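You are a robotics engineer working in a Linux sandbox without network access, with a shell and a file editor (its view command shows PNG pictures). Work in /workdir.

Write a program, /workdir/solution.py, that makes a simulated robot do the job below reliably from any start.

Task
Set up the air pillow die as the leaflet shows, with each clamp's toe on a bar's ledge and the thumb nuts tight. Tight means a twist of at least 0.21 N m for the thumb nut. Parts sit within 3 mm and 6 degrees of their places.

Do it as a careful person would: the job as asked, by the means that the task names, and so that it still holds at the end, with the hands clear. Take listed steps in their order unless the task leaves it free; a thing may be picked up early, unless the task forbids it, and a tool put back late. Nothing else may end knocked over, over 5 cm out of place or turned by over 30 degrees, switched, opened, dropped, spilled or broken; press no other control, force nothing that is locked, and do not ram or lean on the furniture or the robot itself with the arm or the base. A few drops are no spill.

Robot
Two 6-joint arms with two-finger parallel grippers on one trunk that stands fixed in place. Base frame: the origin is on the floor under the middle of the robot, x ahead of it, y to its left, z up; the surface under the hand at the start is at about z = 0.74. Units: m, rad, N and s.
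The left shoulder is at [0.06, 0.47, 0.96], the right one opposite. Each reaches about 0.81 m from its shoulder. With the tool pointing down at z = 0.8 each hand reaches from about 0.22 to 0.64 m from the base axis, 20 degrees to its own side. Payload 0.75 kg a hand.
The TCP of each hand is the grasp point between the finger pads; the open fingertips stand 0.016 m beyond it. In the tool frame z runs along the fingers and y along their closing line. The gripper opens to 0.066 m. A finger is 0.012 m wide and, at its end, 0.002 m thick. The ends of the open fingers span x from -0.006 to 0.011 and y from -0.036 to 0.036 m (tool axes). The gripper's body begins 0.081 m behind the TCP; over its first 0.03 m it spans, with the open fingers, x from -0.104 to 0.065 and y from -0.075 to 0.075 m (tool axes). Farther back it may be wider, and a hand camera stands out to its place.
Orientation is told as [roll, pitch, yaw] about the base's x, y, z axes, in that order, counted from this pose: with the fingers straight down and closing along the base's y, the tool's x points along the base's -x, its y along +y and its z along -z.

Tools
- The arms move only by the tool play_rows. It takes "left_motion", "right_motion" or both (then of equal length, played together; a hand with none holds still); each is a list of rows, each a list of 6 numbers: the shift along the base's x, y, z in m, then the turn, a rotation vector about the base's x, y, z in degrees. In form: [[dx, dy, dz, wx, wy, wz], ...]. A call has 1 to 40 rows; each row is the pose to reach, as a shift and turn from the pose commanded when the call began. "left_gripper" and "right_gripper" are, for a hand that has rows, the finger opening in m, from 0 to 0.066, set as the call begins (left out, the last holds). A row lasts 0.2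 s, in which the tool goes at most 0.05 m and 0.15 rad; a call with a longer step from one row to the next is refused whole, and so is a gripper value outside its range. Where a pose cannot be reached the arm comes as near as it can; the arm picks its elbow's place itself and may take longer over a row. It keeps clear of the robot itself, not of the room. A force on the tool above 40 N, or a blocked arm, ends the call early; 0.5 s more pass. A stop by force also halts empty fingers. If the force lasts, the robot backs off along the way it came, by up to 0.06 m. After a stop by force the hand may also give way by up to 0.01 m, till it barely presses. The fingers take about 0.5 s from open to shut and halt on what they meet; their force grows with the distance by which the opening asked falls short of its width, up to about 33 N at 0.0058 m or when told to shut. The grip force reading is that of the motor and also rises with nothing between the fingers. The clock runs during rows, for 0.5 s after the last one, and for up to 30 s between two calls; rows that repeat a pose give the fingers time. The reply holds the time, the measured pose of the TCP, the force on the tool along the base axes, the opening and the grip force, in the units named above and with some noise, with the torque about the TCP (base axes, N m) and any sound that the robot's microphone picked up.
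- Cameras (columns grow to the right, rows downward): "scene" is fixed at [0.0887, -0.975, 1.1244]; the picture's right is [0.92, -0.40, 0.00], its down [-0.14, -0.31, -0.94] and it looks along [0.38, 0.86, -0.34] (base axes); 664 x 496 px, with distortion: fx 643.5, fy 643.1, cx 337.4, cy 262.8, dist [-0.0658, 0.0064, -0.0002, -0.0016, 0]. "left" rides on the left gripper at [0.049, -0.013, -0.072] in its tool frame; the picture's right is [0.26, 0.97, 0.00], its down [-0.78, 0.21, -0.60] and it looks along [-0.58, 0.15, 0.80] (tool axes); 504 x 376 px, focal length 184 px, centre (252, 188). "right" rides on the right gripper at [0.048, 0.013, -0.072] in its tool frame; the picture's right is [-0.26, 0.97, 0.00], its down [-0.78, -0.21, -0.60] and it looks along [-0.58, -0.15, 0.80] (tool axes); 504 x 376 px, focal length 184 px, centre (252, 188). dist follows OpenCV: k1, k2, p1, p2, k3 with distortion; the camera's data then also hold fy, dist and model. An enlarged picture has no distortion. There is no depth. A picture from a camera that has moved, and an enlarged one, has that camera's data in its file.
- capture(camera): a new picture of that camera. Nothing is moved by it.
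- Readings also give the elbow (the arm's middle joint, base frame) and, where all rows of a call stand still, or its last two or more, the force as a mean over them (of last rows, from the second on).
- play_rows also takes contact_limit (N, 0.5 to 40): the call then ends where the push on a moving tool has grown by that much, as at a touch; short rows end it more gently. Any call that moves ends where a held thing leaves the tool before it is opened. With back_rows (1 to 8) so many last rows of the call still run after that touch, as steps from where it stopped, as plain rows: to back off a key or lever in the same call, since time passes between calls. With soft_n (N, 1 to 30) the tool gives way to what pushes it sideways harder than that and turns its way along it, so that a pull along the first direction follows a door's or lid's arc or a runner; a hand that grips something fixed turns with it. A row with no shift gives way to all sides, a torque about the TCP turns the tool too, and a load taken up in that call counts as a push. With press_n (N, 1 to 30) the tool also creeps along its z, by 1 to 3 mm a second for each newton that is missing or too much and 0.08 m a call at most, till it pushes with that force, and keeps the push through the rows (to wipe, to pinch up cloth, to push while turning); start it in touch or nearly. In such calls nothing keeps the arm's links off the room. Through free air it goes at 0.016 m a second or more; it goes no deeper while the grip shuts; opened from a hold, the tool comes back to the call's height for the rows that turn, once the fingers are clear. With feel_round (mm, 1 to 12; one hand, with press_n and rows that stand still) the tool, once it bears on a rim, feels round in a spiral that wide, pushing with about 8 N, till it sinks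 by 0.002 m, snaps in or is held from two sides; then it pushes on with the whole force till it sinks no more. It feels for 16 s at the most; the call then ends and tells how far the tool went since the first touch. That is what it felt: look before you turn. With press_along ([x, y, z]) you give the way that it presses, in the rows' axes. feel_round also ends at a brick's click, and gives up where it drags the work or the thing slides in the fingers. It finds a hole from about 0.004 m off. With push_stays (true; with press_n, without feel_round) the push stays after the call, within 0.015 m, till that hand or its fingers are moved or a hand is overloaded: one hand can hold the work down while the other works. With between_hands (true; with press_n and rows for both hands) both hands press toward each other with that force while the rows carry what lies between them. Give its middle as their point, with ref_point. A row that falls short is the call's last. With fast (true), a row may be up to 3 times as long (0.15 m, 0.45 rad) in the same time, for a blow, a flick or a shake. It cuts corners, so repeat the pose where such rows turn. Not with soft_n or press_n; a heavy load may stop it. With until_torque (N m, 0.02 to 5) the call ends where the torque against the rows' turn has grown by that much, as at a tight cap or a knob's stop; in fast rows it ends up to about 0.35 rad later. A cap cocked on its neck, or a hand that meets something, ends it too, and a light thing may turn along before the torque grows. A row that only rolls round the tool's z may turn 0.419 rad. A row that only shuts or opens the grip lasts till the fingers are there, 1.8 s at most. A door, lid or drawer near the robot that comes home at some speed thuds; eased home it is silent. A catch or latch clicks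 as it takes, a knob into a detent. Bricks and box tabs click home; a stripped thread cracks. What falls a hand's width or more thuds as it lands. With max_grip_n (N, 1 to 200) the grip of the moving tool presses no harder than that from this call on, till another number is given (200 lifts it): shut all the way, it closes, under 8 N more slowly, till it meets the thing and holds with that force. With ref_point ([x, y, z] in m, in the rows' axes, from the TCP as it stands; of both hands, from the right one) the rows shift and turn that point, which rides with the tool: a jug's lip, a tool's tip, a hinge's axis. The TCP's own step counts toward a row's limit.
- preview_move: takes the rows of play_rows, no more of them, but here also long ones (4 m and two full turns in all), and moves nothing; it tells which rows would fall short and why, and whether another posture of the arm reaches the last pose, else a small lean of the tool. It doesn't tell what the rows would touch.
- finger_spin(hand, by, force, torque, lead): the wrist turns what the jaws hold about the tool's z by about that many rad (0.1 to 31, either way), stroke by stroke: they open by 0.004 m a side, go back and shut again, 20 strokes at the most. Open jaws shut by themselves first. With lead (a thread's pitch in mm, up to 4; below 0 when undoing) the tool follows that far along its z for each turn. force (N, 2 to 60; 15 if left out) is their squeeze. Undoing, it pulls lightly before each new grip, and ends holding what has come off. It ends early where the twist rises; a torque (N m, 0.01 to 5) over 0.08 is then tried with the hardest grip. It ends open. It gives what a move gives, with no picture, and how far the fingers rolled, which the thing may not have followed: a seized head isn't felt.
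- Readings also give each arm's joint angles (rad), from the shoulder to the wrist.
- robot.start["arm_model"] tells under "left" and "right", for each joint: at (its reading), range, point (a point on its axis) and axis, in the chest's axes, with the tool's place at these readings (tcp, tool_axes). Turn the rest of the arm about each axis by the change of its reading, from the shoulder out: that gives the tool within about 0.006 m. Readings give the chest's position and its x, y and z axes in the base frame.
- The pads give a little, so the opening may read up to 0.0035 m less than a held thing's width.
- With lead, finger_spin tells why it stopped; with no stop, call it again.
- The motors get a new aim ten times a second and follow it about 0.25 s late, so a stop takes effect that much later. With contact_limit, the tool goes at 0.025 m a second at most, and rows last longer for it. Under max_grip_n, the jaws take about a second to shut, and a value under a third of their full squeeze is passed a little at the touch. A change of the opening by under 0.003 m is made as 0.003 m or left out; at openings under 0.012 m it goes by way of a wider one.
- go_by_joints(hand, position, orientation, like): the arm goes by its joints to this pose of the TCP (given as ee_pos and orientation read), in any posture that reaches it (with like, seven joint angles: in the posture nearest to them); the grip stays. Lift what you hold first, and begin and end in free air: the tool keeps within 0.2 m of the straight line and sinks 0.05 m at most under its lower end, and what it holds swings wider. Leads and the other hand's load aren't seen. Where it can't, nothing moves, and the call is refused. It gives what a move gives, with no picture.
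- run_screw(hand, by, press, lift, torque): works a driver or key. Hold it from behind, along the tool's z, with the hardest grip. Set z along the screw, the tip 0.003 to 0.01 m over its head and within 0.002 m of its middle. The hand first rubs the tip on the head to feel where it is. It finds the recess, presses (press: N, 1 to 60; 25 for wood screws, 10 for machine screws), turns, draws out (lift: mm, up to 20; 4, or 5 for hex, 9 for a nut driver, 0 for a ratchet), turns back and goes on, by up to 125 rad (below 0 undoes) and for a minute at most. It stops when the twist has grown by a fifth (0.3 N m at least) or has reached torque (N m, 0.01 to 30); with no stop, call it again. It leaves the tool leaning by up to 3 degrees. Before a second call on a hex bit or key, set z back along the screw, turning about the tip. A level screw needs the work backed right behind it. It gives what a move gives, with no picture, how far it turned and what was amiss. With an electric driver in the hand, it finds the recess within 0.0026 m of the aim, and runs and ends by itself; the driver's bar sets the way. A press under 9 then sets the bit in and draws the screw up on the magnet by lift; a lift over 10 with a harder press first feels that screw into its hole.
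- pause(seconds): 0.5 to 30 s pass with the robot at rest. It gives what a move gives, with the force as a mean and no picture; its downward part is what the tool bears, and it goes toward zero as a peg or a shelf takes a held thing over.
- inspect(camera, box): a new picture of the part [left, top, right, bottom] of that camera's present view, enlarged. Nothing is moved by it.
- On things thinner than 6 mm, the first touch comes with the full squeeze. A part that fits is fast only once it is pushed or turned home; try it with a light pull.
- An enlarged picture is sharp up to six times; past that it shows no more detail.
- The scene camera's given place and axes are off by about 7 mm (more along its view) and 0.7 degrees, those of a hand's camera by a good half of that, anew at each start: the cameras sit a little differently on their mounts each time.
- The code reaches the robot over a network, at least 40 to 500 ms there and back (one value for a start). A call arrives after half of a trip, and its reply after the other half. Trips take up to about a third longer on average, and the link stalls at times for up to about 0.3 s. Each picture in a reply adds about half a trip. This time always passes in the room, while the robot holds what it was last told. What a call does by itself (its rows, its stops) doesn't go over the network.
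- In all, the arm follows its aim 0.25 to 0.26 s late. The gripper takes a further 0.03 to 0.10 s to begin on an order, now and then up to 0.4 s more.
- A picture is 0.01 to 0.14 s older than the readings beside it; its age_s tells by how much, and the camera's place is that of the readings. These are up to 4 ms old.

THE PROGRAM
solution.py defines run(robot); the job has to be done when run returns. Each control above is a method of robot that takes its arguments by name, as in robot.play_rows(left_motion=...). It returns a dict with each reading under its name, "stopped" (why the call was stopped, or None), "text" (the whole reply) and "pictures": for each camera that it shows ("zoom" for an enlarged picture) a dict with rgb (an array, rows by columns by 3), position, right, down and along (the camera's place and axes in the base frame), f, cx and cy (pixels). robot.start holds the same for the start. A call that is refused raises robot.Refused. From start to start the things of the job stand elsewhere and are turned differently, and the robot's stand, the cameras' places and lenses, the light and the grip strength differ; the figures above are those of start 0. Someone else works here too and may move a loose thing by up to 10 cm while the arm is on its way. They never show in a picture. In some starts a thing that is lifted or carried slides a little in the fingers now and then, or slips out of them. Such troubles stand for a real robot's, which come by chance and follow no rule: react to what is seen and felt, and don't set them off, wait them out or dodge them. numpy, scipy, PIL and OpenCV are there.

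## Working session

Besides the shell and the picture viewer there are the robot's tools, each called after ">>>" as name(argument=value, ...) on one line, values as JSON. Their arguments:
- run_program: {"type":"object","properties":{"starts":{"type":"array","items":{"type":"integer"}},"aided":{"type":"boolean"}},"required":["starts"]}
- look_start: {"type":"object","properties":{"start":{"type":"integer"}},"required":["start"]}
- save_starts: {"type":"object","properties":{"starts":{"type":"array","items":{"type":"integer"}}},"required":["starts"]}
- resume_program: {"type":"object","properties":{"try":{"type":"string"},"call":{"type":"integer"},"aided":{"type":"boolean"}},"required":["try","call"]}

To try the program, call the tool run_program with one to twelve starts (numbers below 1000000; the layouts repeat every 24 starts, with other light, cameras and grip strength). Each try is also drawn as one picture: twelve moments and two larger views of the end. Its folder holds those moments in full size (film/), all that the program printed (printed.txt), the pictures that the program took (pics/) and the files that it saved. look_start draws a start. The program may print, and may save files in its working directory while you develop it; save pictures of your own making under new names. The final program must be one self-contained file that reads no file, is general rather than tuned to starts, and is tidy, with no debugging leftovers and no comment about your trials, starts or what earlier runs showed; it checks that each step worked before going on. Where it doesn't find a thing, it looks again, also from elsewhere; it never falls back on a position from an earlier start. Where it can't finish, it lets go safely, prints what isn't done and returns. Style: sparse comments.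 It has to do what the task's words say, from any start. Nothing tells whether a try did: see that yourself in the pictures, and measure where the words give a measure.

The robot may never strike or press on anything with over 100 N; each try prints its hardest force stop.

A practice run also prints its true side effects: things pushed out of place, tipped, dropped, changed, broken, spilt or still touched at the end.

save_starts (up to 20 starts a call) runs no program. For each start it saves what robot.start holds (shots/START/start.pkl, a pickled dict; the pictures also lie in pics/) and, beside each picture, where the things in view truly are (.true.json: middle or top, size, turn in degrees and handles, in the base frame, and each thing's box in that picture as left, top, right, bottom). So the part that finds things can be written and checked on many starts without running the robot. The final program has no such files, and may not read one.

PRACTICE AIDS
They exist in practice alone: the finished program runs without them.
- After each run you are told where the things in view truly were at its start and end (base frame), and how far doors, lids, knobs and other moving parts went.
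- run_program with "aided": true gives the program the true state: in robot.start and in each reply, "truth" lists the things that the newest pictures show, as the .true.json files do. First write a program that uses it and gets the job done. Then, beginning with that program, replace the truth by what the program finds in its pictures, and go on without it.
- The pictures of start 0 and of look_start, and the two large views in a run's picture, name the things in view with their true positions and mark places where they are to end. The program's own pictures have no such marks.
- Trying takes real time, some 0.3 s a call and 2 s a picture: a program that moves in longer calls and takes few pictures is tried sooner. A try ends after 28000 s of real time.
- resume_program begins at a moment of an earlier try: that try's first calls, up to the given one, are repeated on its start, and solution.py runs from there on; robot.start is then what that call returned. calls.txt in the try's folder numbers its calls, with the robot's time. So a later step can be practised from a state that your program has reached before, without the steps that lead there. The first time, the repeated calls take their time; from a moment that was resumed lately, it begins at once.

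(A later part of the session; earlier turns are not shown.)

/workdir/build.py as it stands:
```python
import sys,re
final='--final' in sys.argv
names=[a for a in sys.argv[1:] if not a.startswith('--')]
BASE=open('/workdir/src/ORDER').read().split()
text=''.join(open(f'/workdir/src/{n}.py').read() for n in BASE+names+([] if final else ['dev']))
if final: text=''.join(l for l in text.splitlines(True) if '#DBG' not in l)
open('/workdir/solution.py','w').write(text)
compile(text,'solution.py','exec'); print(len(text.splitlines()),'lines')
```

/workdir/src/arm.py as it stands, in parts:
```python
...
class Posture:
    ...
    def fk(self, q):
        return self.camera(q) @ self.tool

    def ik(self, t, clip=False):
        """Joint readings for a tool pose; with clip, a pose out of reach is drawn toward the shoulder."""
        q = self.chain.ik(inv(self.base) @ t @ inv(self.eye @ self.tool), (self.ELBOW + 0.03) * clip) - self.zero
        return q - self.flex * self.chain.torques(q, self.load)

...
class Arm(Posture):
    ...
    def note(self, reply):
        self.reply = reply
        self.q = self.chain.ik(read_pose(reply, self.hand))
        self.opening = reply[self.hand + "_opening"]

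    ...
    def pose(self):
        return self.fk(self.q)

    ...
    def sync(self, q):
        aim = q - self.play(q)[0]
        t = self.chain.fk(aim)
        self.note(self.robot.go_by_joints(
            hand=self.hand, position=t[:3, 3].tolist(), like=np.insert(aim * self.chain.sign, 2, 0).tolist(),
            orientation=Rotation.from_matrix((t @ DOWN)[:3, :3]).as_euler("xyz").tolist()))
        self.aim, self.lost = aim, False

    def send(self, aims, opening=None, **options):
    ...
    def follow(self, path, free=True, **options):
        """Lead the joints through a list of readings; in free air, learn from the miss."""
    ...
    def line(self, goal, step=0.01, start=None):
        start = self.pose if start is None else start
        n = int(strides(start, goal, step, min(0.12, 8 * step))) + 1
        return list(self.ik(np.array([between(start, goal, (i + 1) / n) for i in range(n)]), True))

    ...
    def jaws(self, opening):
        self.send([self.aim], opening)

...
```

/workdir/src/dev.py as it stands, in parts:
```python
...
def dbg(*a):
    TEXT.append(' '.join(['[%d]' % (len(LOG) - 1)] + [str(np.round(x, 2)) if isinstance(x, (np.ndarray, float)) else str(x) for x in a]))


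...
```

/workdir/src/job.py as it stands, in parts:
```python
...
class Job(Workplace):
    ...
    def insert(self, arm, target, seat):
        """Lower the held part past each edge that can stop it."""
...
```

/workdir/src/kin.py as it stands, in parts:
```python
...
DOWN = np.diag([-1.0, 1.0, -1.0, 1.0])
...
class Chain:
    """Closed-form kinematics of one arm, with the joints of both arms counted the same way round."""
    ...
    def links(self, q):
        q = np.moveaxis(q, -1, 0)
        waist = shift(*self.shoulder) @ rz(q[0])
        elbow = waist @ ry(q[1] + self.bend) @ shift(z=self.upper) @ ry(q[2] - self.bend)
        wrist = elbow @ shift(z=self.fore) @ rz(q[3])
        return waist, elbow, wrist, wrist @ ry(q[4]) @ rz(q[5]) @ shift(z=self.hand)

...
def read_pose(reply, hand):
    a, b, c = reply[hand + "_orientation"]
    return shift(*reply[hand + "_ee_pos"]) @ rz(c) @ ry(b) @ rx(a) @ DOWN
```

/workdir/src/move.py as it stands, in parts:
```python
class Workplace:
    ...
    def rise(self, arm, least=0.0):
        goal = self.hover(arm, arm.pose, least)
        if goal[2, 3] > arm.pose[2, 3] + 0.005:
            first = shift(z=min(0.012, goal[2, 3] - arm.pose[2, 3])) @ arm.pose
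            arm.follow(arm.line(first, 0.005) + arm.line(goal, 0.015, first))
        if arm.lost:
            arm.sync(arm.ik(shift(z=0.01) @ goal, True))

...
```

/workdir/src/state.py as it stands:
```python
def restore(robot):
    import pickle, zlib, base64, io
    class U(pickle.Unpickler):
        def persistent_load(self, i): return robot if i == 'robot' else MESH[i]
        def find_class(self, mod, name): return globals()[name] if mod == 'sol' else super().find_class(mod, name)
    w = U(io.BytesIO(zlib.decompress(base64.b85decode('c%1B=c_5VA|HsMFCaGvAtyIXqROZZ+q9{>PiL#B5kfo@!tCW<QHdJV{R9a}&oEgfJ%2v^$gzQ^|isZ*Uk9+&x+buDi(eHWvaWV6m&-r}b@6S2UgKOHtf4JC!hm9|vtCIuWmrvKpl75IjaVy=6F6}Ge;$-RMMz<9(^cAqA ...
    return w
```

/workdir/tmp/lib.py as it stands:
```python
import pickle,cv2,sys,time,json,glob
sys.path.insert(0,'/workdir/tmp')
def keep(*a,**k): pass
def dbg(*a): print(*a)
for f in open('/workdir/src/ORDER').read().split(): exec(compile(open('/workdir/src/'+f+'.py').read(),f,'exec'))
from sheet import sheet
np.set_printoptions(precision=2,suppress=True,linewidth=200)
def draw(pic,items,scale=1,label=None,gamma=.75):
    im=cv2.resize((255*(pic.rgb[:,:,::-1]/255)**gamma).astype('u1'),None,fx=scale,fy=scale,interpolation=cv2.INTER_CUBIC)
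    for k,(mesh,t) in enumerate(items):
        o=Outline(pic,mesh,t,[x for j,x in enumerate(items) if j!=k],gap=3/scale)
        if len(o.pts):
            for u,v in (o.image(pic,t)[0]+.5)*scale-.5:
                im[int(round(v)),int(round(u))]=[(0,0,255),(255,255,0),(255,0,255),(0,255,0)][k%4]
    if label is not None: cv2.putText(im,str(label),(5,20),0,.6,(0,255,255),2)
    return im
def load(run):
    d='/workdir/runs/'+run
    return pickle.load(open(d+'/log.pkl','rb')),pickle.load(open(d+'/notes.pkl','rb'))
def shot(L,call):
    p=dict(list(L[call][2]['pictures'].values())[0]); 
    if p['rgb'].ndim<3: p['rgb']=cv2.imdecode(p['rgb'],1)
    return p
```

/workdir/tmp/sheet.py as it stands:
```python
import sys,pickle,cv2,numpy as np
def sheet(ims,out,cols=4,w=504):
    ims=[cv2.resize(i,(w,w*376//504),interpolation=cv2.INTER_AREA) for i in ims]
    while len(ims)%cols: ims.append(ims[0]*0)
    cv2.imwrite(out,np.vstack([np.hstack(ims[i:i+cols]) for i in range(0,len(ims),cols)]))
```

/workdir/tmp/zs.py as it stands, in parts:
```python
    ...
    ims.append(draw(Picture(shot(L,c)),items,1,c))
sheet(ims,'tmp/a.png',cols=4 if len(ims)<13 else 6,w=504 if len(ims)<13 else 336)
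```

```bash
cd /workdir; cat runs/022_start22/dbg.txt | sed 's/  */ /g; s/\.[0-9][0-9]* / /g'
```

```text
[0] start t 457 q [1166 655 1138.96] lag [20 20 -2.21] tau [0 0.95] F [-3 -0 -0.7] z 11 model 12.6
[1] up t 458 q [1166 651 1143.89] lag [32 19 2.71] tau [3. 3.15] F [-10 0 -1.8] z 12 model 12.6
[2] t 459 q [1168 646 1147.98] lag [34 14 6.81] tau [2 2.79] F [-10. 0 -1.4] z 12 model 12.6
[3] up t 460 q [1167 651 1136.71] lag [45 22 -4.47] tau [-0 -3.89] F [25 -0 -6.9] z 11 model 12.7
[4] t 461 q [1166 653 1135.66] lag [44 24 -5.51] tau [-0 -3.55] F [23 -0 -6.8] z 11 model 12.7
[5] up t 462 q [1164 650 1140.76] lag [54 24 -0.42] tau [5 2.25] F [ 3 -1. -10. ] z 14 model 12.7
[6] t 463 q [1163 650 1141.39] lag [53 24 0.21] tau [4 1.46] F [ 5 -0 -8.9] z 14 model 12.7
[7] up t 464 q [1156 641 1143.74] lag [58 19 2.57] tau [5 2.21] F [ 4 -0 -9.9] z 21 model 12.7
[8] t 465 q [1158 634 1148.07] lag [60 12 6.89] tau [4 1.37] F [ 6 0 -8.4] z 22 model 12.7
[9] STOP
[9] up t 466 q [1162 652 1128.32] lag [30 13 0.23] tau [ 0 -1. ] F [ 8 -0 -2.9] z 14 model 12.7
[10] t 467 q [1162 654 1127.13] lag [30 15 -0.95] tau [ 0 -0.99] F [ 7 0. -2.5] z 14 model 12.7
[11] up t 468 q [1161 650 1130.95] lag [41 14 2.86] tau [ 1 -0 ] F [11 -1 -5.4] z 16 model 12.7
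[12] t 469 q [1160 658 1122.58] lag [39 22 -5 ] tau [ 1 -1.74] F [15 -1. -6.3] z 14 model 12.7
[13] up t 469 q [1159 645 1130.18] lag [51 12 2.09] tau [ 1 -2.02] F [19 -0 -7.6] z 18 model 12.7
[14] t 470 q [1158 649 1126.88] lag [50 16 -1.21] tau [ 1 -2.12] F [19 0. -7.7] z 18 model 12.7
[15] up t 471 q [1156 630 1142 ] lag [59 0 14.71] tau [ 2 -0 ] F [11 -0 -7.4] z 25 model 12.7
[16] t 472 q [1155 630 1140.64] lag [59 0 12.55] tau [ 1 -1.51] F [17 -0 -7.6] z 25 model 12.7
[17] up t 473 q [1156 635 1133.82] lag [71 8 5.73] tau [ 2 -2.91] F [ 27 -1. -10.7] z 23 model 12.7
[18] t 474 q [1154 638 1131.64] lag [69 11 3.56] tau [ 2 -3.01] F [ 28 -1 -10.9] z 24 model 12.7
[19] pause t 477 q [1155 634 1135.08] lag [70 7 7. ] tau [ 2 -2.44] F [ 25 -0 -10.2] z 25 model 12.7
[20] pause t 480 q [1151 638 1131.94] lag [66 12 3.85] tau [ 2 -1.92] F [22 -0 -9.9] z 26 model 12.7
[21] pause t 482 q [1148 641 1130 ] lag [63 14 2.52] tau [ 2 -1.53] F [19 -1 -8.9] z 27 model 12.7
[22] pause t 485 q [1146 641 1130.88] lag [61 14 2 ] tau [ 2 -1.35] F [19 -0 -9.3] z 28 model 12.7
[23] dither t 486 q [1145 620 1136.09] lag [61 5 8.01] tau [ 1 -1.96] F [20 -0 -7.9] z 35 model 12.7
[24] t 487 q [1143 631 1127.35] lag [59 17 -0.74] tau [ 1 -2.62] F [24 -0 -8.8] z 33 model 12.7
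[25] dither t 487 q [1144 639 1128.69] lag [59 12 0 ] tau [3 0.18] F [10 -0 -8.3] z 30 model 12.7
[26] t 488 q [1142 642 1127.97] lag [57 15 -0.12] tau [3 0.35] F [ 9 -1 -8.4] z 30 model 12.7
[27] dither t 489 q [1142 634 1135.12] lag [58 19 7.04] tau [3 0.38] F [10 -0 -7.8] z 32 model 12.7
[28] t 490 q [1142 634 1134.61] lag [57 19 6.53] tau [4 0.68] F [10 -0 -8.8] z 32 model 12.7
[29] dither t 491 q [1142 637 1129.66] lag [57 10 1.58] tau [ 1 -2.81] F [23 -1 -7.6] z 32 model 12.7
[30] t 492 q [1140 641 1127.86] lag [56 15. -0.22] tau [ 0 -2.84] F [23. -1 -7.3] z 31 model 12.7
[31] dither t 493 q [1140 637. 1127.18] lag [56. 22 -0 ] tau [ 1 -2.63] F [23 -0 -8. ] z 33 model 12.7
[32] t 494 q [1135 651 1121.76] lag [51 36 -6.33] tau [5 3.47] F [-2 1 -8.8] z 31 model 12.7
[33] dither t 495 q [1138 661 1114.89] lag [ 53 35 -13.19] tau [ 1 -3.17] F [26 -1. -9.4] z 27 model 12.7
[34] t 496 q [1137 663 1114 ] lag [ 52 36 -13.69] tau [ 1 -2.83] F [26. -1 -9.9] z 27 model 12.7
```

```bash
cd /workdir; for r in 020_start1 020_start8; do echo; echo $r; grep -E "MOVE|down|gap|placed|TURN|straigh|pushed|UPSET|gone" runs/$r/dbg.txt | sed 's/np.float64//; s/[][(),]/ /g; s/  */ /g' | awk '/MOVE/{printf "\n%s %s %s %s t%s @%s:", $1,$3,substr($4,2,1),$5,$7,$NF} /gap/{printf " gap %s %s",$3,$4} /down/{printf " d%s/%.0f(%.1f %.1f %.1f)",$3,$4,$5,$6,$7} /placed/{printf " P%s(%.1f %.1f %.1f %.0f)",$3,$6,$7,$8,$11} /TURN|straigh|pushed|UPSET|gone/{printf " %s",$0}' | cut -c1-330; done
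```

```text
020_start1

76 ring l True t25 @126.4: d0/7(0.3 -0.3 -0.3) P0.72(-0.1 -0.0 -0.7 -0)
99 spot l True t0 @162.1: d0/9(0.6 -0.4 -0.2) P0.75(0.8 -0.2 -0.6 0)
125 spot r True t18 @199.0: d0/9(0.7 0.7 -0.7) P0.76(0.7 0.6 -0.7 0)
146 corner l True t0 @231.4: d0/6(-0.6 0.0 0.3) P0.59(-0.3 0.3 0.5 -1)
172 corner l True t-18 @271.8: d0/6(0.5 -0.2 0.1) P0.82(0.6 0.2 0.4 -1)
201 corner l True t10 @314.7: d0/6(-0.3 -0.4 -0.1) P0.72(-0.1 0.3 0.4 22)
224 corner l True t18 @349.4: d0/6(0.1 -0.2 0.5) P0.61(0.4 0.4 -0.1 -1)
248 long l True t0 @386.5: gap 1.07 0.83 d0/32(0.2 0.1 21.6) d0/6(0.4 -1.4 0.1) P0.64(1.2 1.0 1.0 0)
276 long l True t0 @432.3: gap 1.07 0.83 d0/32(-0.7 -0.1 20.1) d0/6(-0.3 -1.3 2.3) d0/6(-0.3 -1.5 2.3) P0.64(1.3 -0.5 0.7 2)
309 long l True t10 @478.5: gap 0.17 1.33 d0/32(-0.4 -0.0 20.8) d0/6(0.5 -0.4 0.2) P0.7(-0.5 -0.6 0.1 0)
338 short l True t0 @521.5:  349 gone short -77.7 307.65 -0.51 0.17 gap 0.4 1.06 d0/32(0.1 -0.1 21.1) d0/6(-0.2 0.2 0.4) P0.68(0.3 0.6 -0.1 0)
368 short l True t0 @564.5: gap 0.85 1.3 d0/32(0.3 -0.9 21.8) d0/6(1.0 -0.5 1.7) d0/6(1.5 -0.9 -0.1) P0.48(1.6 -0.8 0.9 -1)
393 clamp l True t0 @602.9: d0/16(-0.6 -0.3 2.8) P0.54(-0.1 -0.4 -0.5 -2)
416 clamp r False t0 @635.9:
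434 clamp l True t0 @670.6: d0/16(-0.4 0.1 4.8) P0.73(0.0 0.2 0.2 -12)
462 clamp r False t0 @715.5:
481 clamp l True t0 @751.4: d0/16(-0.2 0.9 4.5) P0.53(-1.0 -0.2 -0.1 -5)
505 clamp r True t0 @793.3: d0/16(-0.1 0.4 7.0) P0.69(-0.7 0.3 0.5 -1)
527 nut r False t10 @828.3:
547 nut l True t0 @863.9: d0/0(0.3 -1.0 0.4) P0.7(-0.3 -0.4 3.6 -0)  571 TURN left 0.9 0.0 19.2 74.0 276.0
659 nut r False t0 @1094.8:
676 nut l True t0 @1126.5: d0/0(-0.5 -0.4 0.4) P0.69(-0.5 -0.2 4.5 0)  706 TURN left 0.86 0.0 19.2 24.0 238.0
789 nut r True t18 @1363.3: d0/0(0.1 0.2 0.0) P0.82(-0.1 -0.1 4.8 -0)  813 TURN left 0.73 0.0 19.2 240.0 262.0
906 nut r True t0 @1604.8: d0/0(-0.4 0.3 0.2) P0.71(-0.6 0.2 4.4 -0)  928 TURN right 0.91 0.0 19.2 240.0 262.0

020_start8

71 ring r True t31 @103.7: d0/7(0.8 0.8 -0.5) P0.72(0.7 0.7 -0.7 -0)
96 spot r True t18 @138.1: d0/9(0.9 1.2 -0.7) P0.76(0.5 1.0 -0.5 0)
122 spot r True t10 @169.0:  124 gone nut 9.98 -190.7 -9.04 0.0 d0/9(-0.6 -0.8 0.0) P0.72(0.4 0.4 -0.3 -0)
148 corner l True t0 @199.2: d0/6(-0.1 0.1 -0.5) P0.59(0.0 0.5 -0.1 -1)
174 corner l False t0 @234.1:
193 corner r True t18 @259.8: d0/6(-0.4 -0.5 0.2) P0.66(0.1 -0.4 0.2 -0)
223 corner l True t0 @298.2: d0/6(0.8 -0.3 -0.1) P0.7(-0.6 -0.3 0.7 1)
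249 corner l True t10 @330.7: d0/6(-0.1 -0.1 1.1) P0.62(-0.1 -0.3 0.0 0)
274 long l True t-18 @362.9: gap 1.11 1.13 d0/32(-0.9 1.3 18.6) d0/6(-0.4 0.7 0.2) P0.76(-0.4 0.6 -0.0 0)
308 long l True t0 @404.7: gap 0.6 0.47 d0/32(-1.7 1.4 20.1) d0/6(0.6 -0.4 -0.2) P0.74(-0.9 0.4 0.8 -0)
333 long l True t0 @441.2: gap 0.6 0.47 d0/32(-1.1 1.0 17.2) d0/6(-0.2 -0.3 -0.3) P0.54(0.5 0.1 0.1 -4)
364 short l True t0 @482.4: gap 0.51 0.12 d0/32(-0.8 0.3 19.6) d0/6(1.3 -0.7 0.3) P0.75(-0.5 -1.2 0.3 -1)
391 short l True t31 @515.5: gap 0.92 0.55 d0/32(1.3 -0.5 21.0) d0/6(-0.6 -0.5 0.6) P0.72(0.5 -1.3 -0.0 0)
421 clamp l True t25 @556.4: d0/16(-1.1 0.3 2.4) P0.62(0.5 -0.3 -0.8 -0)
446 clamp r False t0 @594.4:  449 gone nut -73.8 -242.5 -8.82 0.06
466 clamp l True t0 @626.2: d0/16(-0.5 0.2 5.2) P0.65(-1.0 -0.7 -0.2 0)
492 clamp r True t10 @662.1: d0/16(-0.7 -0.5 0.8) P0.56(0.2 -0.2 0.0 1)
518 clamp r True t0 @696.7: d0/16(-0.6 -0.3 4.6) P0.66(0.1 -0.8 0.0 -1)
545 nut r False t0 @731.7:
563 nut l True t25 @757.9: d0/0(-0.8 -0.2 0.9) P0.7(-0.0 0.1 5.0 0)  592 TURN left 2.25 31.0 21.18 6.0 88.0  1113 UPSET stopped in row 3 left hand : the held thing left the tool; the commanded pose is now the measured one  1116 TURN left 2.25 31.0 21.18 6.0 88.0  1125 UPSET stopped in row 7 left hand : the held thing left the to
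1482 nut r False t0 @2055.1:  1485 gone nut -42.92 -417.35 -8.98 0.1
1501 nut l True t0 @2084.8: d0/0(-0.2 -0.2 0.2) P0.63(-0.1 -0.0 4.4 0)  1531 TURN left 0.72 0.0 19.2 22.0 242.0
1652 nut r True t10 @2344.2: d0/0(0.7 -0.2 1.8) d0/0(0.7 -0.1 1.6) P0.79(-0.2 -0.3 5.0 0)  1681 TURN left 0.78 0.0 19.2 216.0 238.0
1802 nut r True t0 @2606.1: d0/0(0.9 1.2 0.9) P0.77(-0.2 0.4 4.7 -0)  1827 TURN right 0.77 0.0 19.2 230.0 248.0
```

```bash
cd /workdir; grep -E "placed" runs/020_start1/dbg.txt | sed -n '8,9p'; grep -E "placed" runs/020_start8/dbg.txt | sed -n '9p'; f() { sed 's/[][(),]/ /g; s/  */ /g' | awk '/grip/{printf "\n%s G%.1f tw%.2f T%.1f z%.1f:",$1,$3,$4,$5,$8} /step/{printf " %.2f", $5; if($3>.11) printf "(L%.1f h%.1f)",$3,$4} /height/{printf " [H%s %.1f>%.1f]",$3,$5,$8} /UPSET|TURN/{printf "\n%s",$0}'; }; awk '/^\[571\]/,/^\[659\]/' runs/020_start1/dbg.txt | f; echo;  awk '/^\[592\]/,/^\[1482\]/' runs/020_start8/dbg.txt | f | cut -c1-170 | head -60
```

```text
[276]   placed 0.64 0.7 327 [  1.25   0.97   0.97   7.95 -20.15   0.21] [  0.92  -1.32   3.43  17.92 -22.67   0.69]
[309]   placed 0.64 0.69 326 [  1.3   -0.51   0.67  11.54 -18.98   2.49] [  0.97   1.35   3.45  16.89 -22.94   2.81]
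[333]   placed 0.74 0.81 330 [-0.87  0.44  0.77 10.26  9.1  -0.21] [-1.19  0.15  3.42  7.29  9.08 -0.16]

 571 TURN left 0.9 0.0 19.2 74.0 276.0 [H0.68 3.6>4.0]
579 G26.7 tw-0.02 T0.0 z-2.5: -0.01(L4.8 h3.0) [H0.72 3.0>3.3]
587 G26.7 tw-0.00 T4.8 z0.1: 0.01(L4.8 h2.3) [H0.68 2.3>2.3]
598 G27.1 tw0.03 T9.6 z2.1: 0.04(L4.8 h1.3) [H0.69 1.3>1.7]
609 G26.7 tw0.01 T14.4 z-0.7: 0.02(L4.8 h0.7) [H0.7 0.7>-0.1]
617 G26.4 tw-0.01 T19.3 z1.7: -0.08 0.03 0.06 0.04 -0.02 0.07 -0.03 0.09 0.07 0.03 0.00 0.07 0.08 0.04 0.06 0.02 0.05 0.02 0.02 0.05 0.06 0.06 0.06 0.07 -0.01 0.04 0.09 0.15 0.28 0.46 [H0.82 0.0>-0.1]
653 G26.4 tw0.01 T22.3 z-0.3: 0.29 0.36 [H0.73 0.0>-0.1]

 592 TURN left 2.25 31.0 21.18 6.0 88.0 [H0.64 5.0>4.9]
597 G26.9 tw0.03 T0.0 z-0.8: -0.10(L1.5 h4.6)
605 G26.5 tw-0.05 T1.5 z5.9: -0.06(L1.5 h4.3) [H0.77 4.3>4.5]
612 G26.9 tw-0.02 T3.1 z0.1: 0.04(L1.5 h4.2)
620 G26.5 tw-0.07 T4.6 z4.8: 0.01(L1.5 h3.9) [H0.77 3.9>3.9]
627 G26.9 tw0.01 T6.1 z-0.7: -0.01(L1.5 h3.6)
632 G26.9 tw-0.01 T7.7 z0.1: -0.02(L1.5 h3.3) [H0.78 3.3>3.2]
639 G26.9 tw-0.04 T9.2 z-0.4: 0.02(L1.5 h2.9)
647 G26.9 tw-0.11 T10.8 z0.7: 0.07(L1.5 h2.6) [H0.74 2.6>2.1]
655 G26.5 tw-0.01 T12.3 z0.8: 0.04(L1.5 h1.8)
663 G26.5 tw-0.03 T13.8 z0.1: -0.01(L1.5 h1.5) [H0.73 1.5>1.9]
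670 G26.5 tw-0.05 T15.4 z-0.2: 0.03(L1.5 h1.6)
675 G26.5 tw-0.03 T16.9 z-0.0: -0.11(L1.5 h1.3) [H0.7 1.3>1.4]
684 G26.5 tw0.11 T18.4 z1.6: 0.02(L1.5 h1.1)
692 G26.5 tw-0.04 T20.0 z-4.2: 0.01(L1.5 h0.7) [H0.74 0.7>0.9]
700 G26.5 tw0.00 T21.5 z-1.1: 0.01(L1.5 h0.6)
705 G26.5 tw0.02 T23.0 z-0.5: 0.01 -0.08 0.08 0.09 0.07 0.03 0.01 -0.04 0.01 0.04 -0.05 -0.03 -0.08 0.08 0.06 0.01 [H0.72 0.3>-0.0]
728 G26.5 tw-0.02 T24.6 z1.2: 0.02 -0.02 0.03 -0.03 0.02 0.12 0.24 0.07 -0.01 -0.01 0.24 0.25 0.17 0.11 -0.00 -0.01
748 G26.5 tw-0.08 T26.1 z1.3: 0.20 0.22 0.12 0.04 0.05 0.29 0.19 0.20 0.17 -0.13 0.22 0.23 0.12 0.09 0.10 -0.01 [H0.81 0.0>-0.1]
772 G26.5 tw0.01 T27.6 z-2.9: 0.26 0.23 0.15 -0.00 -0.01 0.15 0.23 0.20 0.10 0.02 0.12 0.25 0.12 0.11 0.07 -0.00
795 G26.5 tw-0.05 T29.2 z-3.0: 0.15 0.16 0.17 0.02 -0.01 -0.01 0.15 0.14 0.18 0.04 -0.01 0.22 0.37 [H0.72 0.0>0.1]
815 G26.5 tw-0.05 T30.5 z-1.1: 0.14 0.14 0.13 0.16 0.13
824 G26.9 tw0.01 T30.7 z0.2: -0.03 0.22 0.17 0.23 0.11 -0.09 0.19 0.19 0.14 0.14 0.02 0.16 0.32 0.26 0.19 0.10
847 G26.9 tw-0.06 T32.2 z4.2: -0.07 0.12 0.29 0.06 0.09 -0.08 0.16 0.26 0.08 0.09 -0.03 0.09 0.27 0.24 0.23 0.10 [H0.73 0.0>-0.2]
871 G26.9 tw-0.04 T33.8 z-0.1: 0.00 0.17 0.22 0.09 0.08 -0.08 0.04 0.26 0.24 0.05 0.01 0.12 0.30 0.29 0.14 0.02
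893 G26.9 tw-0.00 T35.3 z-0.9: -0.02 0.18 0.33 0.10 0.00 0.02 0.14 0.24 0.23 0.14 -0.10 0.06 0.22 0.23 0.14 0.08 [H0.7 0.0>-0.1]
917 G26.9 tw-0.05 T36.9 z2.0: -0.02 0.17 0.24 0.16 0.17 -0.09 0.10 0.19 0.08 0.08 0.07 0.08 0.23 0.18 0.10 0.16
938 G26.9 tw0.09 T38.4 z-0.2: -0.09 0.09 0.22 0.13 0.06 -0.02 0.11 0.20 0.25 0.14 -0.11 -0.02 0.37 [H0.74 0.0>0.1]
958 G26.5 tw0.03 T39.7 z1.1: 0.24 0.21 0.17 0.21 0.10
970 G26.9 tw-0.01 T39.9 z-1.0: 0.06 0.18 0.40
979 G26.5 tw0.01 T40.2 z3.4: 0.26 0.16 0.15 0.22 -0.01 -0.18 0.11 0.25 0.10 0.12 -0.01 0.14 0.24 0.19 0.13
1001 G26.9 tw0.04 T41.5 z-0.3: 0.05 0.13 0.31 0.13 0.04 0.05 -0.02 0.24 0.18 0.12 -0.03 -0.05 0.27 0.25 0.21 0.13 [H0.72 0.0>0.1]
1025 G26.9 tw0.01 T43.0 z1.9: 0.04 -0.01 0.24 0.14 0.09 -0.05 0.03 0.14 0.21 0.10 0.06 -0.02 0.23 0.26 0.21 0.22
1048 G26.9 tw0.01 T44.5 z2.3: 0.00 0.11 0.22 0.14 0.15 -0.01 -0.06 0.18 0.25 0.09 0.12 -0.06 0.16 0.22 0.22 0.18 [H0.77 0.0>-0.2]
1072 G26.9 tw-0.04 T46.1 z-2.4: -0.06 0.06 0.35
1079 G26.5 tw-0.04 T46.4 z0.3: 0.10 0.21 0.25 0.28 0.09 0.06 -0.00 0.28 0.06 0.15 0.03 0.11 0.25 0.29 0.20
1101 G26.9 tw-0.02 T47.6 z6.6: 0.04 0.03 0.21 0.25 0.18 0.19 0.17 0.02 0.02 0.18 0.06
 1113 UPSET stopped in row 3 left hand : the held thing left the tool; the commanded pose is now the measured one
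 1116 TURN left 2.25 31.0 21.18 6.0 88.0 [H0.08 5.0>6.3]
1124 G26.9 tw0.03 T0.0 z1.1:
 1125 UPSET stopped in row 7 left hand : the held thing left the tool; the commanded pose is now the measured one
 1128 TURN left 2.25 31.0 21.18 6.0 88.0 [H0.09 5.0>6.4]
1133 G26.9 tw-0.06 T0.0 z-0.8: 0.23(L1.5 h4.7)
1139 G26.9 tw0.05 T1.5 z-1.2: 0.16(L1.5 h4.3) [H0.13 4.3>4.4]
1148 G26.9 tw-0.06 T3.1 z-0.2: 0.23(L1.5 h4.0)
1156 G26.9 tw-0.05 T4.6 z-2.2: 0.25(L1.5 h3.7) [H0.15 3.7>4.1]
1165 G26.9 tw0.07 T6.1 z-0.7: 0.21(L1.5 h3.4)
1170 G26.9 tw0.02 T7.7 z1.1: 0.12(L1.5 h3.1) [H0.13 3.1>4.5]
1179 G26.9 tw-0.00 T9.2 z4.7:
 1180 UPSET stopped in row 7 left hand : the held thing left the tool; the commanded pose is now the measured one
 1183 TURN left 2.25 31.0 21.18 6.0 88.0 [H0.1 5.0>6.5]
1188 G26.9 tw-0.01 T0.0 z1.4:
 1189 UPSET stopped in row 7 left hand : the held thing left the tool; the commanded pose is now the measured one
 1192 TURN left 2.25 31.0 21.18 6.0 88.0 [H0.08 5.0>6.3]
1200 G26.9 tw-0.04 T0.0 z0.3:
 1201 UPSET stopped in row 7 left hand : the held thing left the tool; the commanded pose is now the measured one
 1204 TURN left 2.25 31.0 21.18 6.0 88.0 [H0.09 5.0>6.0]
1212 G26.9 tw-0.02 T0.0 z-0.1: 0.13(L1.5 h4.7)
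1220 G26.9 tw0.01 T1.5 z0.5: 0.22(L1.5 h4.3) [H0.12 4.3>5.0]
```

```bash
cd /workdir; cat > tmp/t.py <<'E'
exec(open('/workdir/tmp/lib.py').read())
L,N=load('020_start8')
ch=Chain(L[0][2]['arm_model']['left'],np.array(L[0][2]['chest position']))
F={n['call']:n for n in N if n['tag']=='follow'}
for c in list(range(594,622)):
    n,k,r=L[c]
    if 'left_motion' in k:
        q=ch.ik(read_pose(r,'left')); t=ch.fk(q)
        print(c,'t %.1f'%r['time_s'],'n',len(k['left_motion']),'g',k.get('left_gripper'),'op %.1f'%(r['left_opening']*1000),'z %.1f'%(t[2,3]*1000),np.array(r['left_force']),*(['miss',np.round((q-F[c]['goal'])*1000),'edge',np.round((F[c]['edge']-F[c]['goal'])[1:3]*1000),'aim',np.round((F[c]['aim']-F[c]['goal'])[1:3]*1000)] if c in F else []))
print(q)
E
python tmp/t.py | sed 's/  */ /g; s/\. / /g'
```

```text
596 t 806.0 n 5 g 0.035 op 35.1 z 792.0 [ 8.1 -9.7 -2.9] miss [ 0 6 -11 -2 10 3.] edge [ -3 -22.] aim [-24 -15.]
597 t 807.0 n 1 g 0 op 26.9 z 791.9 [ 10.8 -11.3 -0.2]
598 t 810.4 n 14 g None op 26.9 z 793.0 [-4.9 2.1 -0.2] miss [ -1 -8 18 3 -15 6.] edge [ -4 -20.] aim [-25 -14.]
599 t 811.8 n 1 g 0.035 op 34.7 z 793.8 [-11.8 7.5 0.5]
600 t 815.2 n 14 g None op 34.7 z 797.4 [-8.9 9.9 0.8] miss [ 3 -4 -8 -3 7 4.] edge [ -4 -20.] aim [-25 -14.]
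601 t 816.4 n 3 g 0.035 op 34.7 z 789.8 [ 1.1 -2 -1.2] miss [ 2 8 -7 -1 5 7.] edge [-3 -7.] aim [-24 -13.]
602 t 817.6 n 3 g 0.035 op 34.7 z 793.5 [ 9.2 -11.3 -1.9] miss [ 2 4 -11 -2 2 -1.] edge [-46 -6.] aim [-25 -12.]
603 t 819.0 n 3 g 0.035 op 34.7 z 789.8 [ 12.5 -12.7 -2.4] miss [ 1 3 2 3 -2 -5.] edge [-47 -4.] aim [-26 -11.]
604 t 820.2 n 3 g 0.035 op 34.7 z 798.8 [ 6.6 -5.7 -0.6] miss [ 0 -19 19 2 -14 -5.] edge [-47 -18.] aim [-26 -11.]
605 t 821.2 n 1 g 0 op 26.5 z 798.3 [-0.2 0.1 1 ]
606 t 824.6 n 14 g None op 26.9 z 798.5 [12.5 -6.8 2.1] miss [-1 -5 -5 0 5 5.] edge [ -5 -18.] aim [-25 -11.]
607 t 826.4 n 1 g 0.035 op 34.7 z 799.6 [-13 7.6 2 ]
608 t 829.9 n 14 g None op 34.7 z 796.1 [-7.8 8.1 0.1] miss [ 1 -8 3 1 -2 -2.] edge [ -5 -18.] aim [-25 -11.]
609 t 831.0 n 3 g 0.035 op 34.7 z 793.2 [-8.2 7.9 0 ] miss [ 1 -1 -2 -3 3 2.] edge [ -3 -19.] aim [-24 -11.]
610 t 832.2 n 3 g 0.035 op 34.7 z 792.5 [-5.7 5.8 -1.1] miss [ 1 2 -7 -3 6 8.] edge [-3 -4.] aim [-24 -11.]
612 t 833.4 n 1 g 0 op 26.9 z 792.4 [ 0.3 -0.1 0 ]
613 t 836.8 n 14 g None op 26.9 z 793.6 [-13.5 7 -0.4] miss [-2 1 -6 8 4 -2.] edge [ -3 -18.] aim [-24 -11.]
614 t 838.7 n 1 g 0.035 op 34.7 z 794.1 [-11.5 8 1 ]
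615 t 842.1 n 14 g None op 34.7 z 790.7 [ 10.9 -12.8 -2.6] miss [ 2 2 0 -4 -3 4.] edge [ -3 -18.] aim [-24 -11.]
616 t 843.3 n 3 g 0.035 op 34.7 z 792.3 [ 2.4 -2.3 -1.3] miss [ 1 0 -1 3 1 -5.] edge [-45 -11.] aim [-24 -11.]
617 t 844.6 n 3 g 0.035 op 34.7 z 787.6 [ 12.9 -14 -3.9] miss [ 1 -0 14 -0 -11 3.] edge [-24 -4.] aim [-24 -11.]
618 t 845.8 n 3 g 0.035 op 34.7 z 790.1 [-5.6 6.2 -1.4] miss [1 2 1 0 1 3.] edge [-24 -18.] aim [-24 -11.]
619 t 847.0 n 3 g 0.035 op 34.7 z 795.9 [-2.6 3.5 -0.4] miss [ 1 -10 10 2 -8 -3.] edge [-45 -18.] aim [-24 -11.]
620 t 848.0 n 1 g 0 op 26.5 z 796.8 [-12 13.1 0.2]
621 t 851.4 n 14 g None op 26.9 z 797.1 [-7.8 5.7 1 ] miss [-3 -9 6 1 -5 4.] edge [ -3 -18.] aim [-24 -11.]
[-0.56 1.13 0.67 -0.49 1.02 1.04]
```

```bash
cd /workdir; cat > tmp/t.py <<'E'
exec(open('/workdir/tmp/lib.py').read())
im=np.full((900,1500,3),255,'u1')
for i,run in enumerate(('020_start1','020_start8','020_start22')):
    L,N=load(run)
    for n in N:
        if n['tag']=='follow' and n['free']:
            m=(n['q']-n['goal'])*1000; j=int(n['hand']=='right')
            x=int(i*500+(n['goal'][2]-.2)/2*480); y=int(j*450+225-m[2]*9)
            cv2.circle(im,(x,y),2,(0,0,255) if n['load']>.3 else (0,150,0) if n['load']>.1 else (200,0,0),-1)
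    for j in (0,1):
        for v in (.4,.6,.8,1,1.2,1.6,2): cv2.putText(im,str(v),(int(i*500+(v-.2)/2*480)-8,j*450+440),0,.4,(0,0,0))
        for v in (-10,0,10): cv2.line(im,(i*500,j*450+225-v*9),(i*500+480,j*450+225-v*9),(180,180,180))
cv2.imwrite('tmp/a.png',im)
E
python tmp/t.py
```

```text
(no output)
```

View /workdir/tmp/a.png

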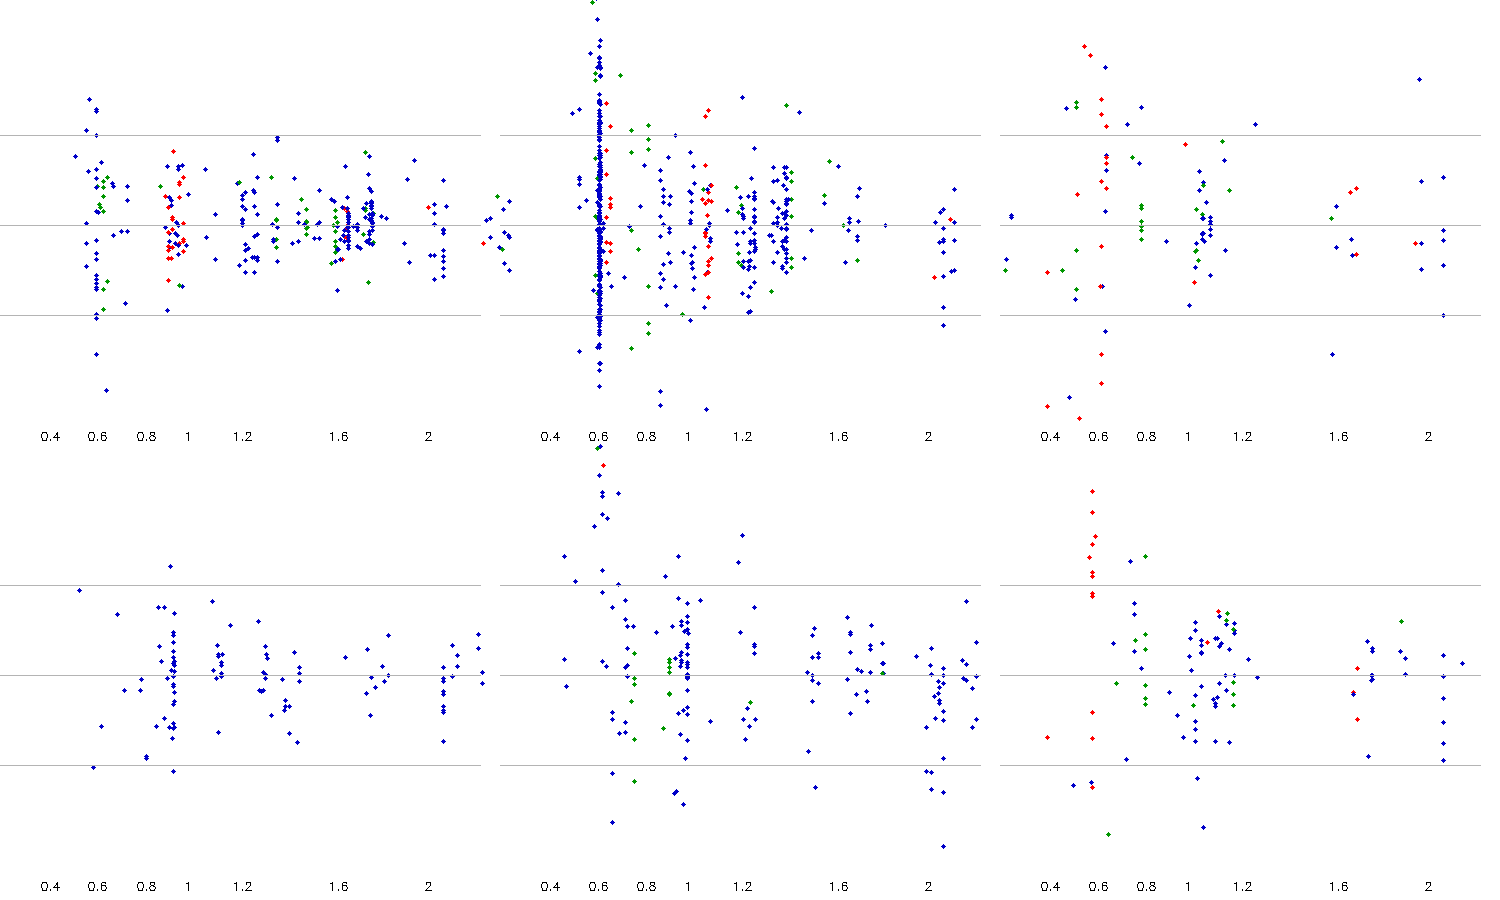

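```bash
cd /workdir; cat > src/e10.py <<'E'


def state(arm):
    r = arm.reply; h = arm.hand
    w, e, wr, tool = arm.chain.links(arm.q); f = np.array(r[h + '_force']); T = np.array(r[h + '_wrist_torque'])
    ts = [l[:3, 1] @ (np.cross(tool[:3, 3] - l[:3, 3], f) + T) for l in (w, e)]
    return np.r_[arm.q * 1000, ts, arm.pose[:3, 3] * 1000, r['time_s']]


def run(robot):
    w = restore(robot); arm = w.arms[0]; arm.note(robot.start); arm.held = None; arm.load = 0
    arm.jaws(.05); w.rise(arm, .06); q0 = arm.q.copy(); q0[2] = .62
    arm.sync(q0)
    def trial(tag, fn, n=14):
        S = []
        for k in range(n):
            fn(); S.append(state(arm))
        S = np.array(S)
        dbg(tag, 'sd', S[:, :-1].std(0), 'dt', np.diff(S[:, -1]).mean()); dbg('   elbow tau', S[:, 7]); dbg('   wrist', S[:, 4] - S[:, 4].mean())
    trial('1row', lambda: arm.send([arm.aim]))
    trial('12rows', lambda: arm.send([arm.aim] * 12))
    trial('joints', lambda: arm.sync(q0))
    trial('1row contact', lambda: arm.send([arm.aim], contact_limit=39))
    m = np.array([0, -.018, .036, 0, -.018, 0])
    trial('detour', lambda: arm.follow([q0 + m, q0 + m, q0 + m / 2, q0], False))
    trial('detour-', lambda: arm.follow([q0 - m, q0 - m, q0 - m / 2, q0], False))
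    trial('plain', lambda: arm.follow([q0], False))
    dbg(arm.fk(q0)[:3, 3] * 1000)
E
python build.py job state e10
```

```text
1905 lines
```

>>> resume_program(try="020_start22", call=348)

```text
start 22: the program ran to its end; ended at 602 s after 101 calls; force stops 0; side effects: none; picture: runs/023_start22/film.png
truly, at the start (base frame, m): corner electrode middle [0.606, 0.363, 0.756], turned -77.0 degrees; corner electrode middle [0.647, 0.204, 0.756], turned 14.0 degrees; corner electrode middle [0.504, 0.143, 0.756], turned -41.0 degrees; corner electrode middle [0.504, 0.325, 0.756], turned -41.0 degrees; long bar electrode middle [0.684, 0.357, 0.756], turned 88.0 degrees; toe clamp middle [0.345, -0.089, 0.745], turned -35.0 degrees; short bar electrode middle [0.5, 0.219, 0.756], turned -32.0 degrees; toe clamp middle [0.386, -0.428, 0.745], turned -43.0 degrees; long bar electrode middle [0.395, 0.278, 0.756], turned -12.0 degrees; toe clamp middle [0.34, -0.319, 0.745], turned -22.0 degrees; short bar electrode middle [0.502, 0.428, 0.756], turned -174.0 degrees; toe clamp middle [0.405, -0.277, 0.745], turned 173.0 degrees; valve ring electrode middle [0.47, -0.309, 0.753], turned -38.0 degrees; spot electrode middle [0.634, -0.436, 0.753], turned 145.0 degrees; spot electrode middle [0.459, -0.227, 0.753], turned 126.0 degrees; thumb nut middle [0.619, -0.247, 0.747], turned 21.0 degrees
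truly, at the end (base frame, m): corner electrode middle [0.469, 0.031, 0.766], turned 88.0 degrees; corner electrode middle [0.571, 0.032, 0.766], turned 0.0 degrees; corner electrode middle [0.571, -0.132, 0.766], turned -91.0 degrees; corner electrode middle [0.469, -0.131, 0.766], turned -180.0 degrees; long bar electrode middle [0.683, 0.357, 0.756], turned 110.0 degrees; toe clamp middle [0.345, -0.089, 0.745], turned -35.0 degrees; short bar electrode middle [0.5, 0.219, 0.756], turned -32.0 degrees; toe clamp middle [0.386, -0.428, 0.745], turned -43.0 degrees; long bar electrode middle [0.583, -0.05, 0.766], turned -90.0 degrees; toe clamp middle [0.34, -0.319, 0.745], turned -22.0 degrees; short bar electrode middle [0.502, 0.428, 0.756], turned -174.0 degrees; toe clamp middle [0.405, -0.277, 0.745], turned 173.0 degrees; valve ring electrode middle [0.52, -0.01, 0.769], turned -61.0 degrees; spot electrode middle [0.52, -0.062, 0.769], turned 175.0 degrees; spot electrode middle [0.52, -0.1, 0.769], turned 122.0 degrees; thumb nut middle [0.619, -0.247, 0.747], turned 21.0 degrees
calls 102 real 69 cpu 1
```

```bash
cd /workdir; cat runs/023_start22/dbg.txt | sed 's/  */ /g'
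```

```text
[17] 1row sd [0.06 0.57 1.32 0.09 0.97 0.49 0.27 0.17 0.04 0. 0.08] dt 0.75
[17] elbow tau [0.89 0.65 0.55 0.56 0.45 0.41 0.73 0.44 0.59 0.57 0.38 0.19 0.31 0.66]
[17] wrist [-1.11 -1.11 -1.11 -0.4 -0.18 -0.18 -0.18 -0.18 0.04 0.04 0.04 0.04 2.14 2.14]
[31] 12rows sd [0. 0.2 0.43 0.04 0.23 0.12 0.37 0.24 0.03 0. 0.05] dt 2.95
[31] elbow tau [ 0.59 0.08 0.14 -0.21 -0.18 0.19 0.09 -0.06 0.2 -0.15 -0.07 0.18 0.32 0.52]
[31] wrist [-0.75 -0.03 -0.03 -0.03 -0.03 0.19 0.19 0.19 0.19 0.19 -0.03 -0.03 -0.03 -0.03]
[45] joints sd [0. 0. 0. 0. 0. 0. 0.28 0.2 0. 0. 0. ] dt 0.75
[45] elbow tau [ 0. 0.18 0.16 0.06 -0.02 0.04 -0.25 -0.05 -0.34 0.09 -0.39 -0.39 0.16 0.12]
[45] wrist [0. 0. 0. 0. 0. 0. 0. 0. 0. 0. 0. 0. 0. 0.]
[59] 1row contact sd [0.06 0.01 0.02 0.01 0.02 0.06 0.34 0.2 0. 0.03 0. ] dt 0.75
[59] elbow tau [-0.06 0.2 -0.01 0.15 -0.24 0.04 -0.12 -0.25 0.08 -0.03 0.17 0.22 0.16 -0.5 ]
[59] wrist [ 0.04 0.04 -0.01 -0.01 -0.01 -0.01 -0.01 -0.01 -0.01 -0.01 -0.01 -0.01 -0.01 -0.01]
[73] detour sd [0.22 6.84 8.61 2.38 4.54 3.23 1.39 2.46 0.87 0.4 3.26] dt 1.77
[73] elbow tau [ 3. -3.11 1.51 -1.46 -1.56 -1.49 -2.32 3.23 -3.33 -2.73 3.17 1.82 3.05 0.33]
[73] wrist [-3.76 -2.16 0. 9.37 -0.25 -1.84 -0.44 4.07 -2.72 -7.04 5.76 5.92 -0.98 -5.93]
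[87] detour- sd [0.32 4.77 7.31 1.71 6.22 2.6 1.18 2.33 0.47 0.2 3.06] dt 1.75
[87] elbow tau [ 2.99 -3.02 2.61 2.06 1.59 1.76 -3.09 -1.86 -1.56 2.07 1.17 1.73 -3.43 -2.31]
[87] wrist [ -2.07 -5.15 9.45 7.8 3.86 5.07 -10.69 6.16 -1.85 -4.31 2.21 4.5 -9.56 -5.43]
[101] plain sd [ 0.43 4.95 10.27 1.77 7.63 1.59 1.37 2.09 0.84 0.29 3.26] dt 1.23
[101] elbow tau [ 2.45 3.25 -1.26 2.74 1.57 0.36 3.01 -1.38 2.38 3.4 0.45 -3.3 -1.97 1.02]
[101] wrist [ -4.3 11.99 -3.28 -4.96 4.52 12.78 7.7 3.04 -10.4 7.05 -3.07 -6.67 -12.22 -2.18]
[101] [169.9 409.77 76.11]
```

```bash
cd /workdir; python - <<'E'
s=open('src/e10.py').read()
s=s[:s.index("    def trial")]+'''    a0 = arm.aim.copy(); sh = np.array([0, .001, 0, 0, 0, 0])
    def trial(tag, fn, n=12):
        S = []; arm.sync(q0)
        for k in range(n):
            fn((-1) ** k); S.append(state(arm))
        S = np.array(S); e = S[:, 2] - a0[2] * 1000 + S[:, 7] / .227
        dbg(tag, 'elbow aim sd %.1f' % e.std(), np.round(e - e.mean()), 'wrist', np.round(S[:, 4] - S[:, 4].mean()), 'dt', np.diff(S[:, -1]).mean())
    def joints(aim):
        t = arm.chain.fk(aim)
        arm.note(robot.go_by_joints(hand=arm.hand, position=t[:3, 3].tolist(), like=np.insert(aim * arm.chain.sign, 2, 0).tolist(),
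            orientation=Rotation.from_matrix((t @ DOWN)[:3, :3]).as_euler("xyz").tolist())); arm.aim = aim
    for a in (.1, 1, 4, 12):
        trial('1row %s' % a, lambda s: arm.send([a0 + s * a * sh]))
    trial('12 + still', lambda s: arm.send([a0 + s * 12 * sh] * 3))
    trial('12 ramp', lambda s: arm.send([a0 + s * x * sh for x in np.linspace(-12, 12, 9)[1:]]))
    trial('12 + zero call', lambda s: (arm.send([a0 + s * 12 * sh]), arm.send([arm.aim])))
    trial('12 joints', lambda s: joints(a0 + s * 12 * sh))
    trial('12 fast', lambda s: arm.send([a0 + s * 12 * sh], fast=True))
    trial('12 contact', lambda s: arm.send([a0 + s * 12 * sh], contact_limit=39))
    trial('roll', lambda s: arm.send([a0 + s * np.array([0, 0, 0, 0, 0, .1])]))
    trial('waist', lambda s: arm.send([a0 + s * np.array([.012, 0, 0, 0, 0, 0])]))
'''
open('src/e10.py','w').write(s)
E
python build.py job state e10
```

```text
1911 lines
```

>>> resume_program(try="020_start22", call=348)

```text
start 22: the program ran to its end; ended at 620 s after 171 calls; force stops 0; side effects: none; picture: runs/024_start22/film.png
truly, at the start (base frame, m): corner electrode middle [0.606, 0.363, 0.756], turned -77.0 degrees; corner electrode middle [0.647, 0.204, 0.756], turned 14.0 degrees; corner electrode middle [0.504, 0.143, 0.756], turned -41.0 degrees; corner electrode middle [0.504, 0.325, 0.756], turned -41.0 degrees; long bar electrode middle [0.684, 0.357, 0.756], turned 88.0 degrees; toe clamp middle [0.345, -0.089, 0.745], turned -35.0 degrees; short bar electrode middle [0.5, 0.219, 0.756], turned -32.0 degrees; toe clamp middle [0.386, -0.428, 0.745], turned -43.0 degrees; long bar electrode middle [0.395, 0.278, 0.756], turned -12.0 degrees; toe clamp middle [0.34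, -0.319, 0.745], turned -22.0 degrees; short bar electrode middle [0.502, 0.428, 0.756], turned -174.0 degrees; toe clamp middle [0.405, -0.277, 0.745], turned 173.0 degrees; valve ring electrode middle [0.47, -0.309, 0.753], turned -38.0 degrees; spot electrode middle [0.634, -0.436, 0.753], turned 145.0 degrees; spot electrode middle [0.459, -0.227, 0.753], turned 126.0 degrees; thumb nut middle [0.619, -0.247, 0.747], turned 21.0 degrees
truly, at the end (base frame, m): corner electrode middle [0.469, 0.031, 0.766], turned 88.0 degrees; corner electrode middle [0.571, 0.032, 0.766], turned 0.0 degrees; corner electrode middle [0.571, -0.132, 0.766], turned -91.0 degrees; corner electrode middle [0.469, -0.131, 0.766], turned -180.0 degrees; long bar electrode middle [0.683, 0.357, 0.756], turned 110.0 degrees; toe clamp middle [0.345, -0.089, 0.745], turned -35.0 degrees; short bar electrode middle [0.5, 0.219, 0.756], turned -32.0 degrees; toe clamp middle [0.386, -0.428, 0.745], turned -43.0 degrees; long bar electrode middle [0.583, -0.05, 0.766], turned -90.0 degrees; toe clamp middle [0.34, -0.319, 0.745], turned -22.0 degrees; short bar electrode middle [0.502, 0.428, 0.756], turned -174.0 degrees; toe clamp middle [0.405, -0.277, 0.745], turned 173.0 degrees; valve ring electrode middle [0.52, -0.01, 0.769], turned -61.0 degrees; spot electrode middle [0.52, -0.062, 0.769], turned 175.0 degrees; spot electrode middle [0.52, -0.1, 0.769], turned 122.0 degrees; thumb nut middle [0.619, -0.247, 0.747], turned 21.0 degrees
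calls 172 real 79 cpu 1
```

```bash
cd /workdir; cat runs/024_start22/dbg.txt | sed 's/  */ /g; s/\.\([] ]\)/\1/g'
```

```text
[16] 1row 0.1 elbow aim sd 9.4 [ 4 5 -12 2 1 9 15 11 -14 -13 -8 0] wrist [-3 -3 -1 -2 -2 4 -1 -0 4 2 1 1] dt 0.77
[29] 1row 1 elbow aim sd 11.3 [ 2 -6 -13 11 -11 -7 -8 1 -5 29 9 -2] wrist [ 4 3 2 2 1 -0 1 -2 -2 -2 -3 -2] dt 0.75
[42] 1row 4 elbow aim sd 12.8 [-11 2 10 8 6 -12 -9 -21 15 -4 25 -10] wrist [ 2 4 3 4 2 10 1 4 -13 -7 -4 -6] dt 0.75
[55] 1row 12 elbow aim sd 14.4 [ 18 -7 26 -17 -6 -12 8 -7 23 -7 -1 -18] wrist [-8 -5 -1 3 -4 1 -4 -2 2 9 8 4] dt 0.77
[68] 12 + still elbow aim sd 13.2 [ 16 3 28 2 -7 -17 -16 -13 6 8 1 -12] wrist [ -8 -3 -11 12 7 7 6 1 2 -14 -4 2] dt 1.16
[81] 12 ramp elbow aim sd 10.5 [ 3 -7 4 -21 10 8 5 -1 17 -4 4 -18] wrist [ 4 -5 -12 7 -5 5 9 -2 -0 -2 -4 6] dt 2.15
[106] 12 + zero call elbow aim sd 10.8 [ 2 -6 8 -3 17 5 16 -20 -1 -12 5 -12] wrist [ 8 3 1 -12 -5 -3 4 9 -3 -5 -0 2] dt 1.53
[119] 12 joints elbow aim sd 9.7 [ 8 6 7 3 8 1 -1 -1 14 -18 -8 -18] wrist [ 0 8 10 -12 -5 10 1 -4 -7 2 -4 0] dt 0.79
[132] 12 fast elbow aim sd 11.6 [ -1 -7 12 12 8 -19 4 -10 0 -21 4 17] wrist [-5 -6 5 5 10 1 7 -2 -8 0 -7 -0] dt 0.78
[145] 12 contact elbow aim sd 13.3 [ 25 16 1 -8 2 6 15 -12 -11 -14 1 -21] wrist [ -4 5 -6 11 -5 -10 5 3 -1 -4 7 -1] dt 1.2
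[158] roll elbow aim sd 10.7 [ 8 8 1 -4 -9 -15 -3 -12 -3 21 -7 16] wrist [ 0 3 1 -7 -1 -2 4 0 6 -1 0 -3] dt 0.97
[171] waist elbow aim sd 8.4 [-11 -4 1 4 13 -11 -1 -4 11 5 10 -11] wrist [ 6 1 -8 -7 5 7 1 0 1 -8 -2 5] dt 0.81
```

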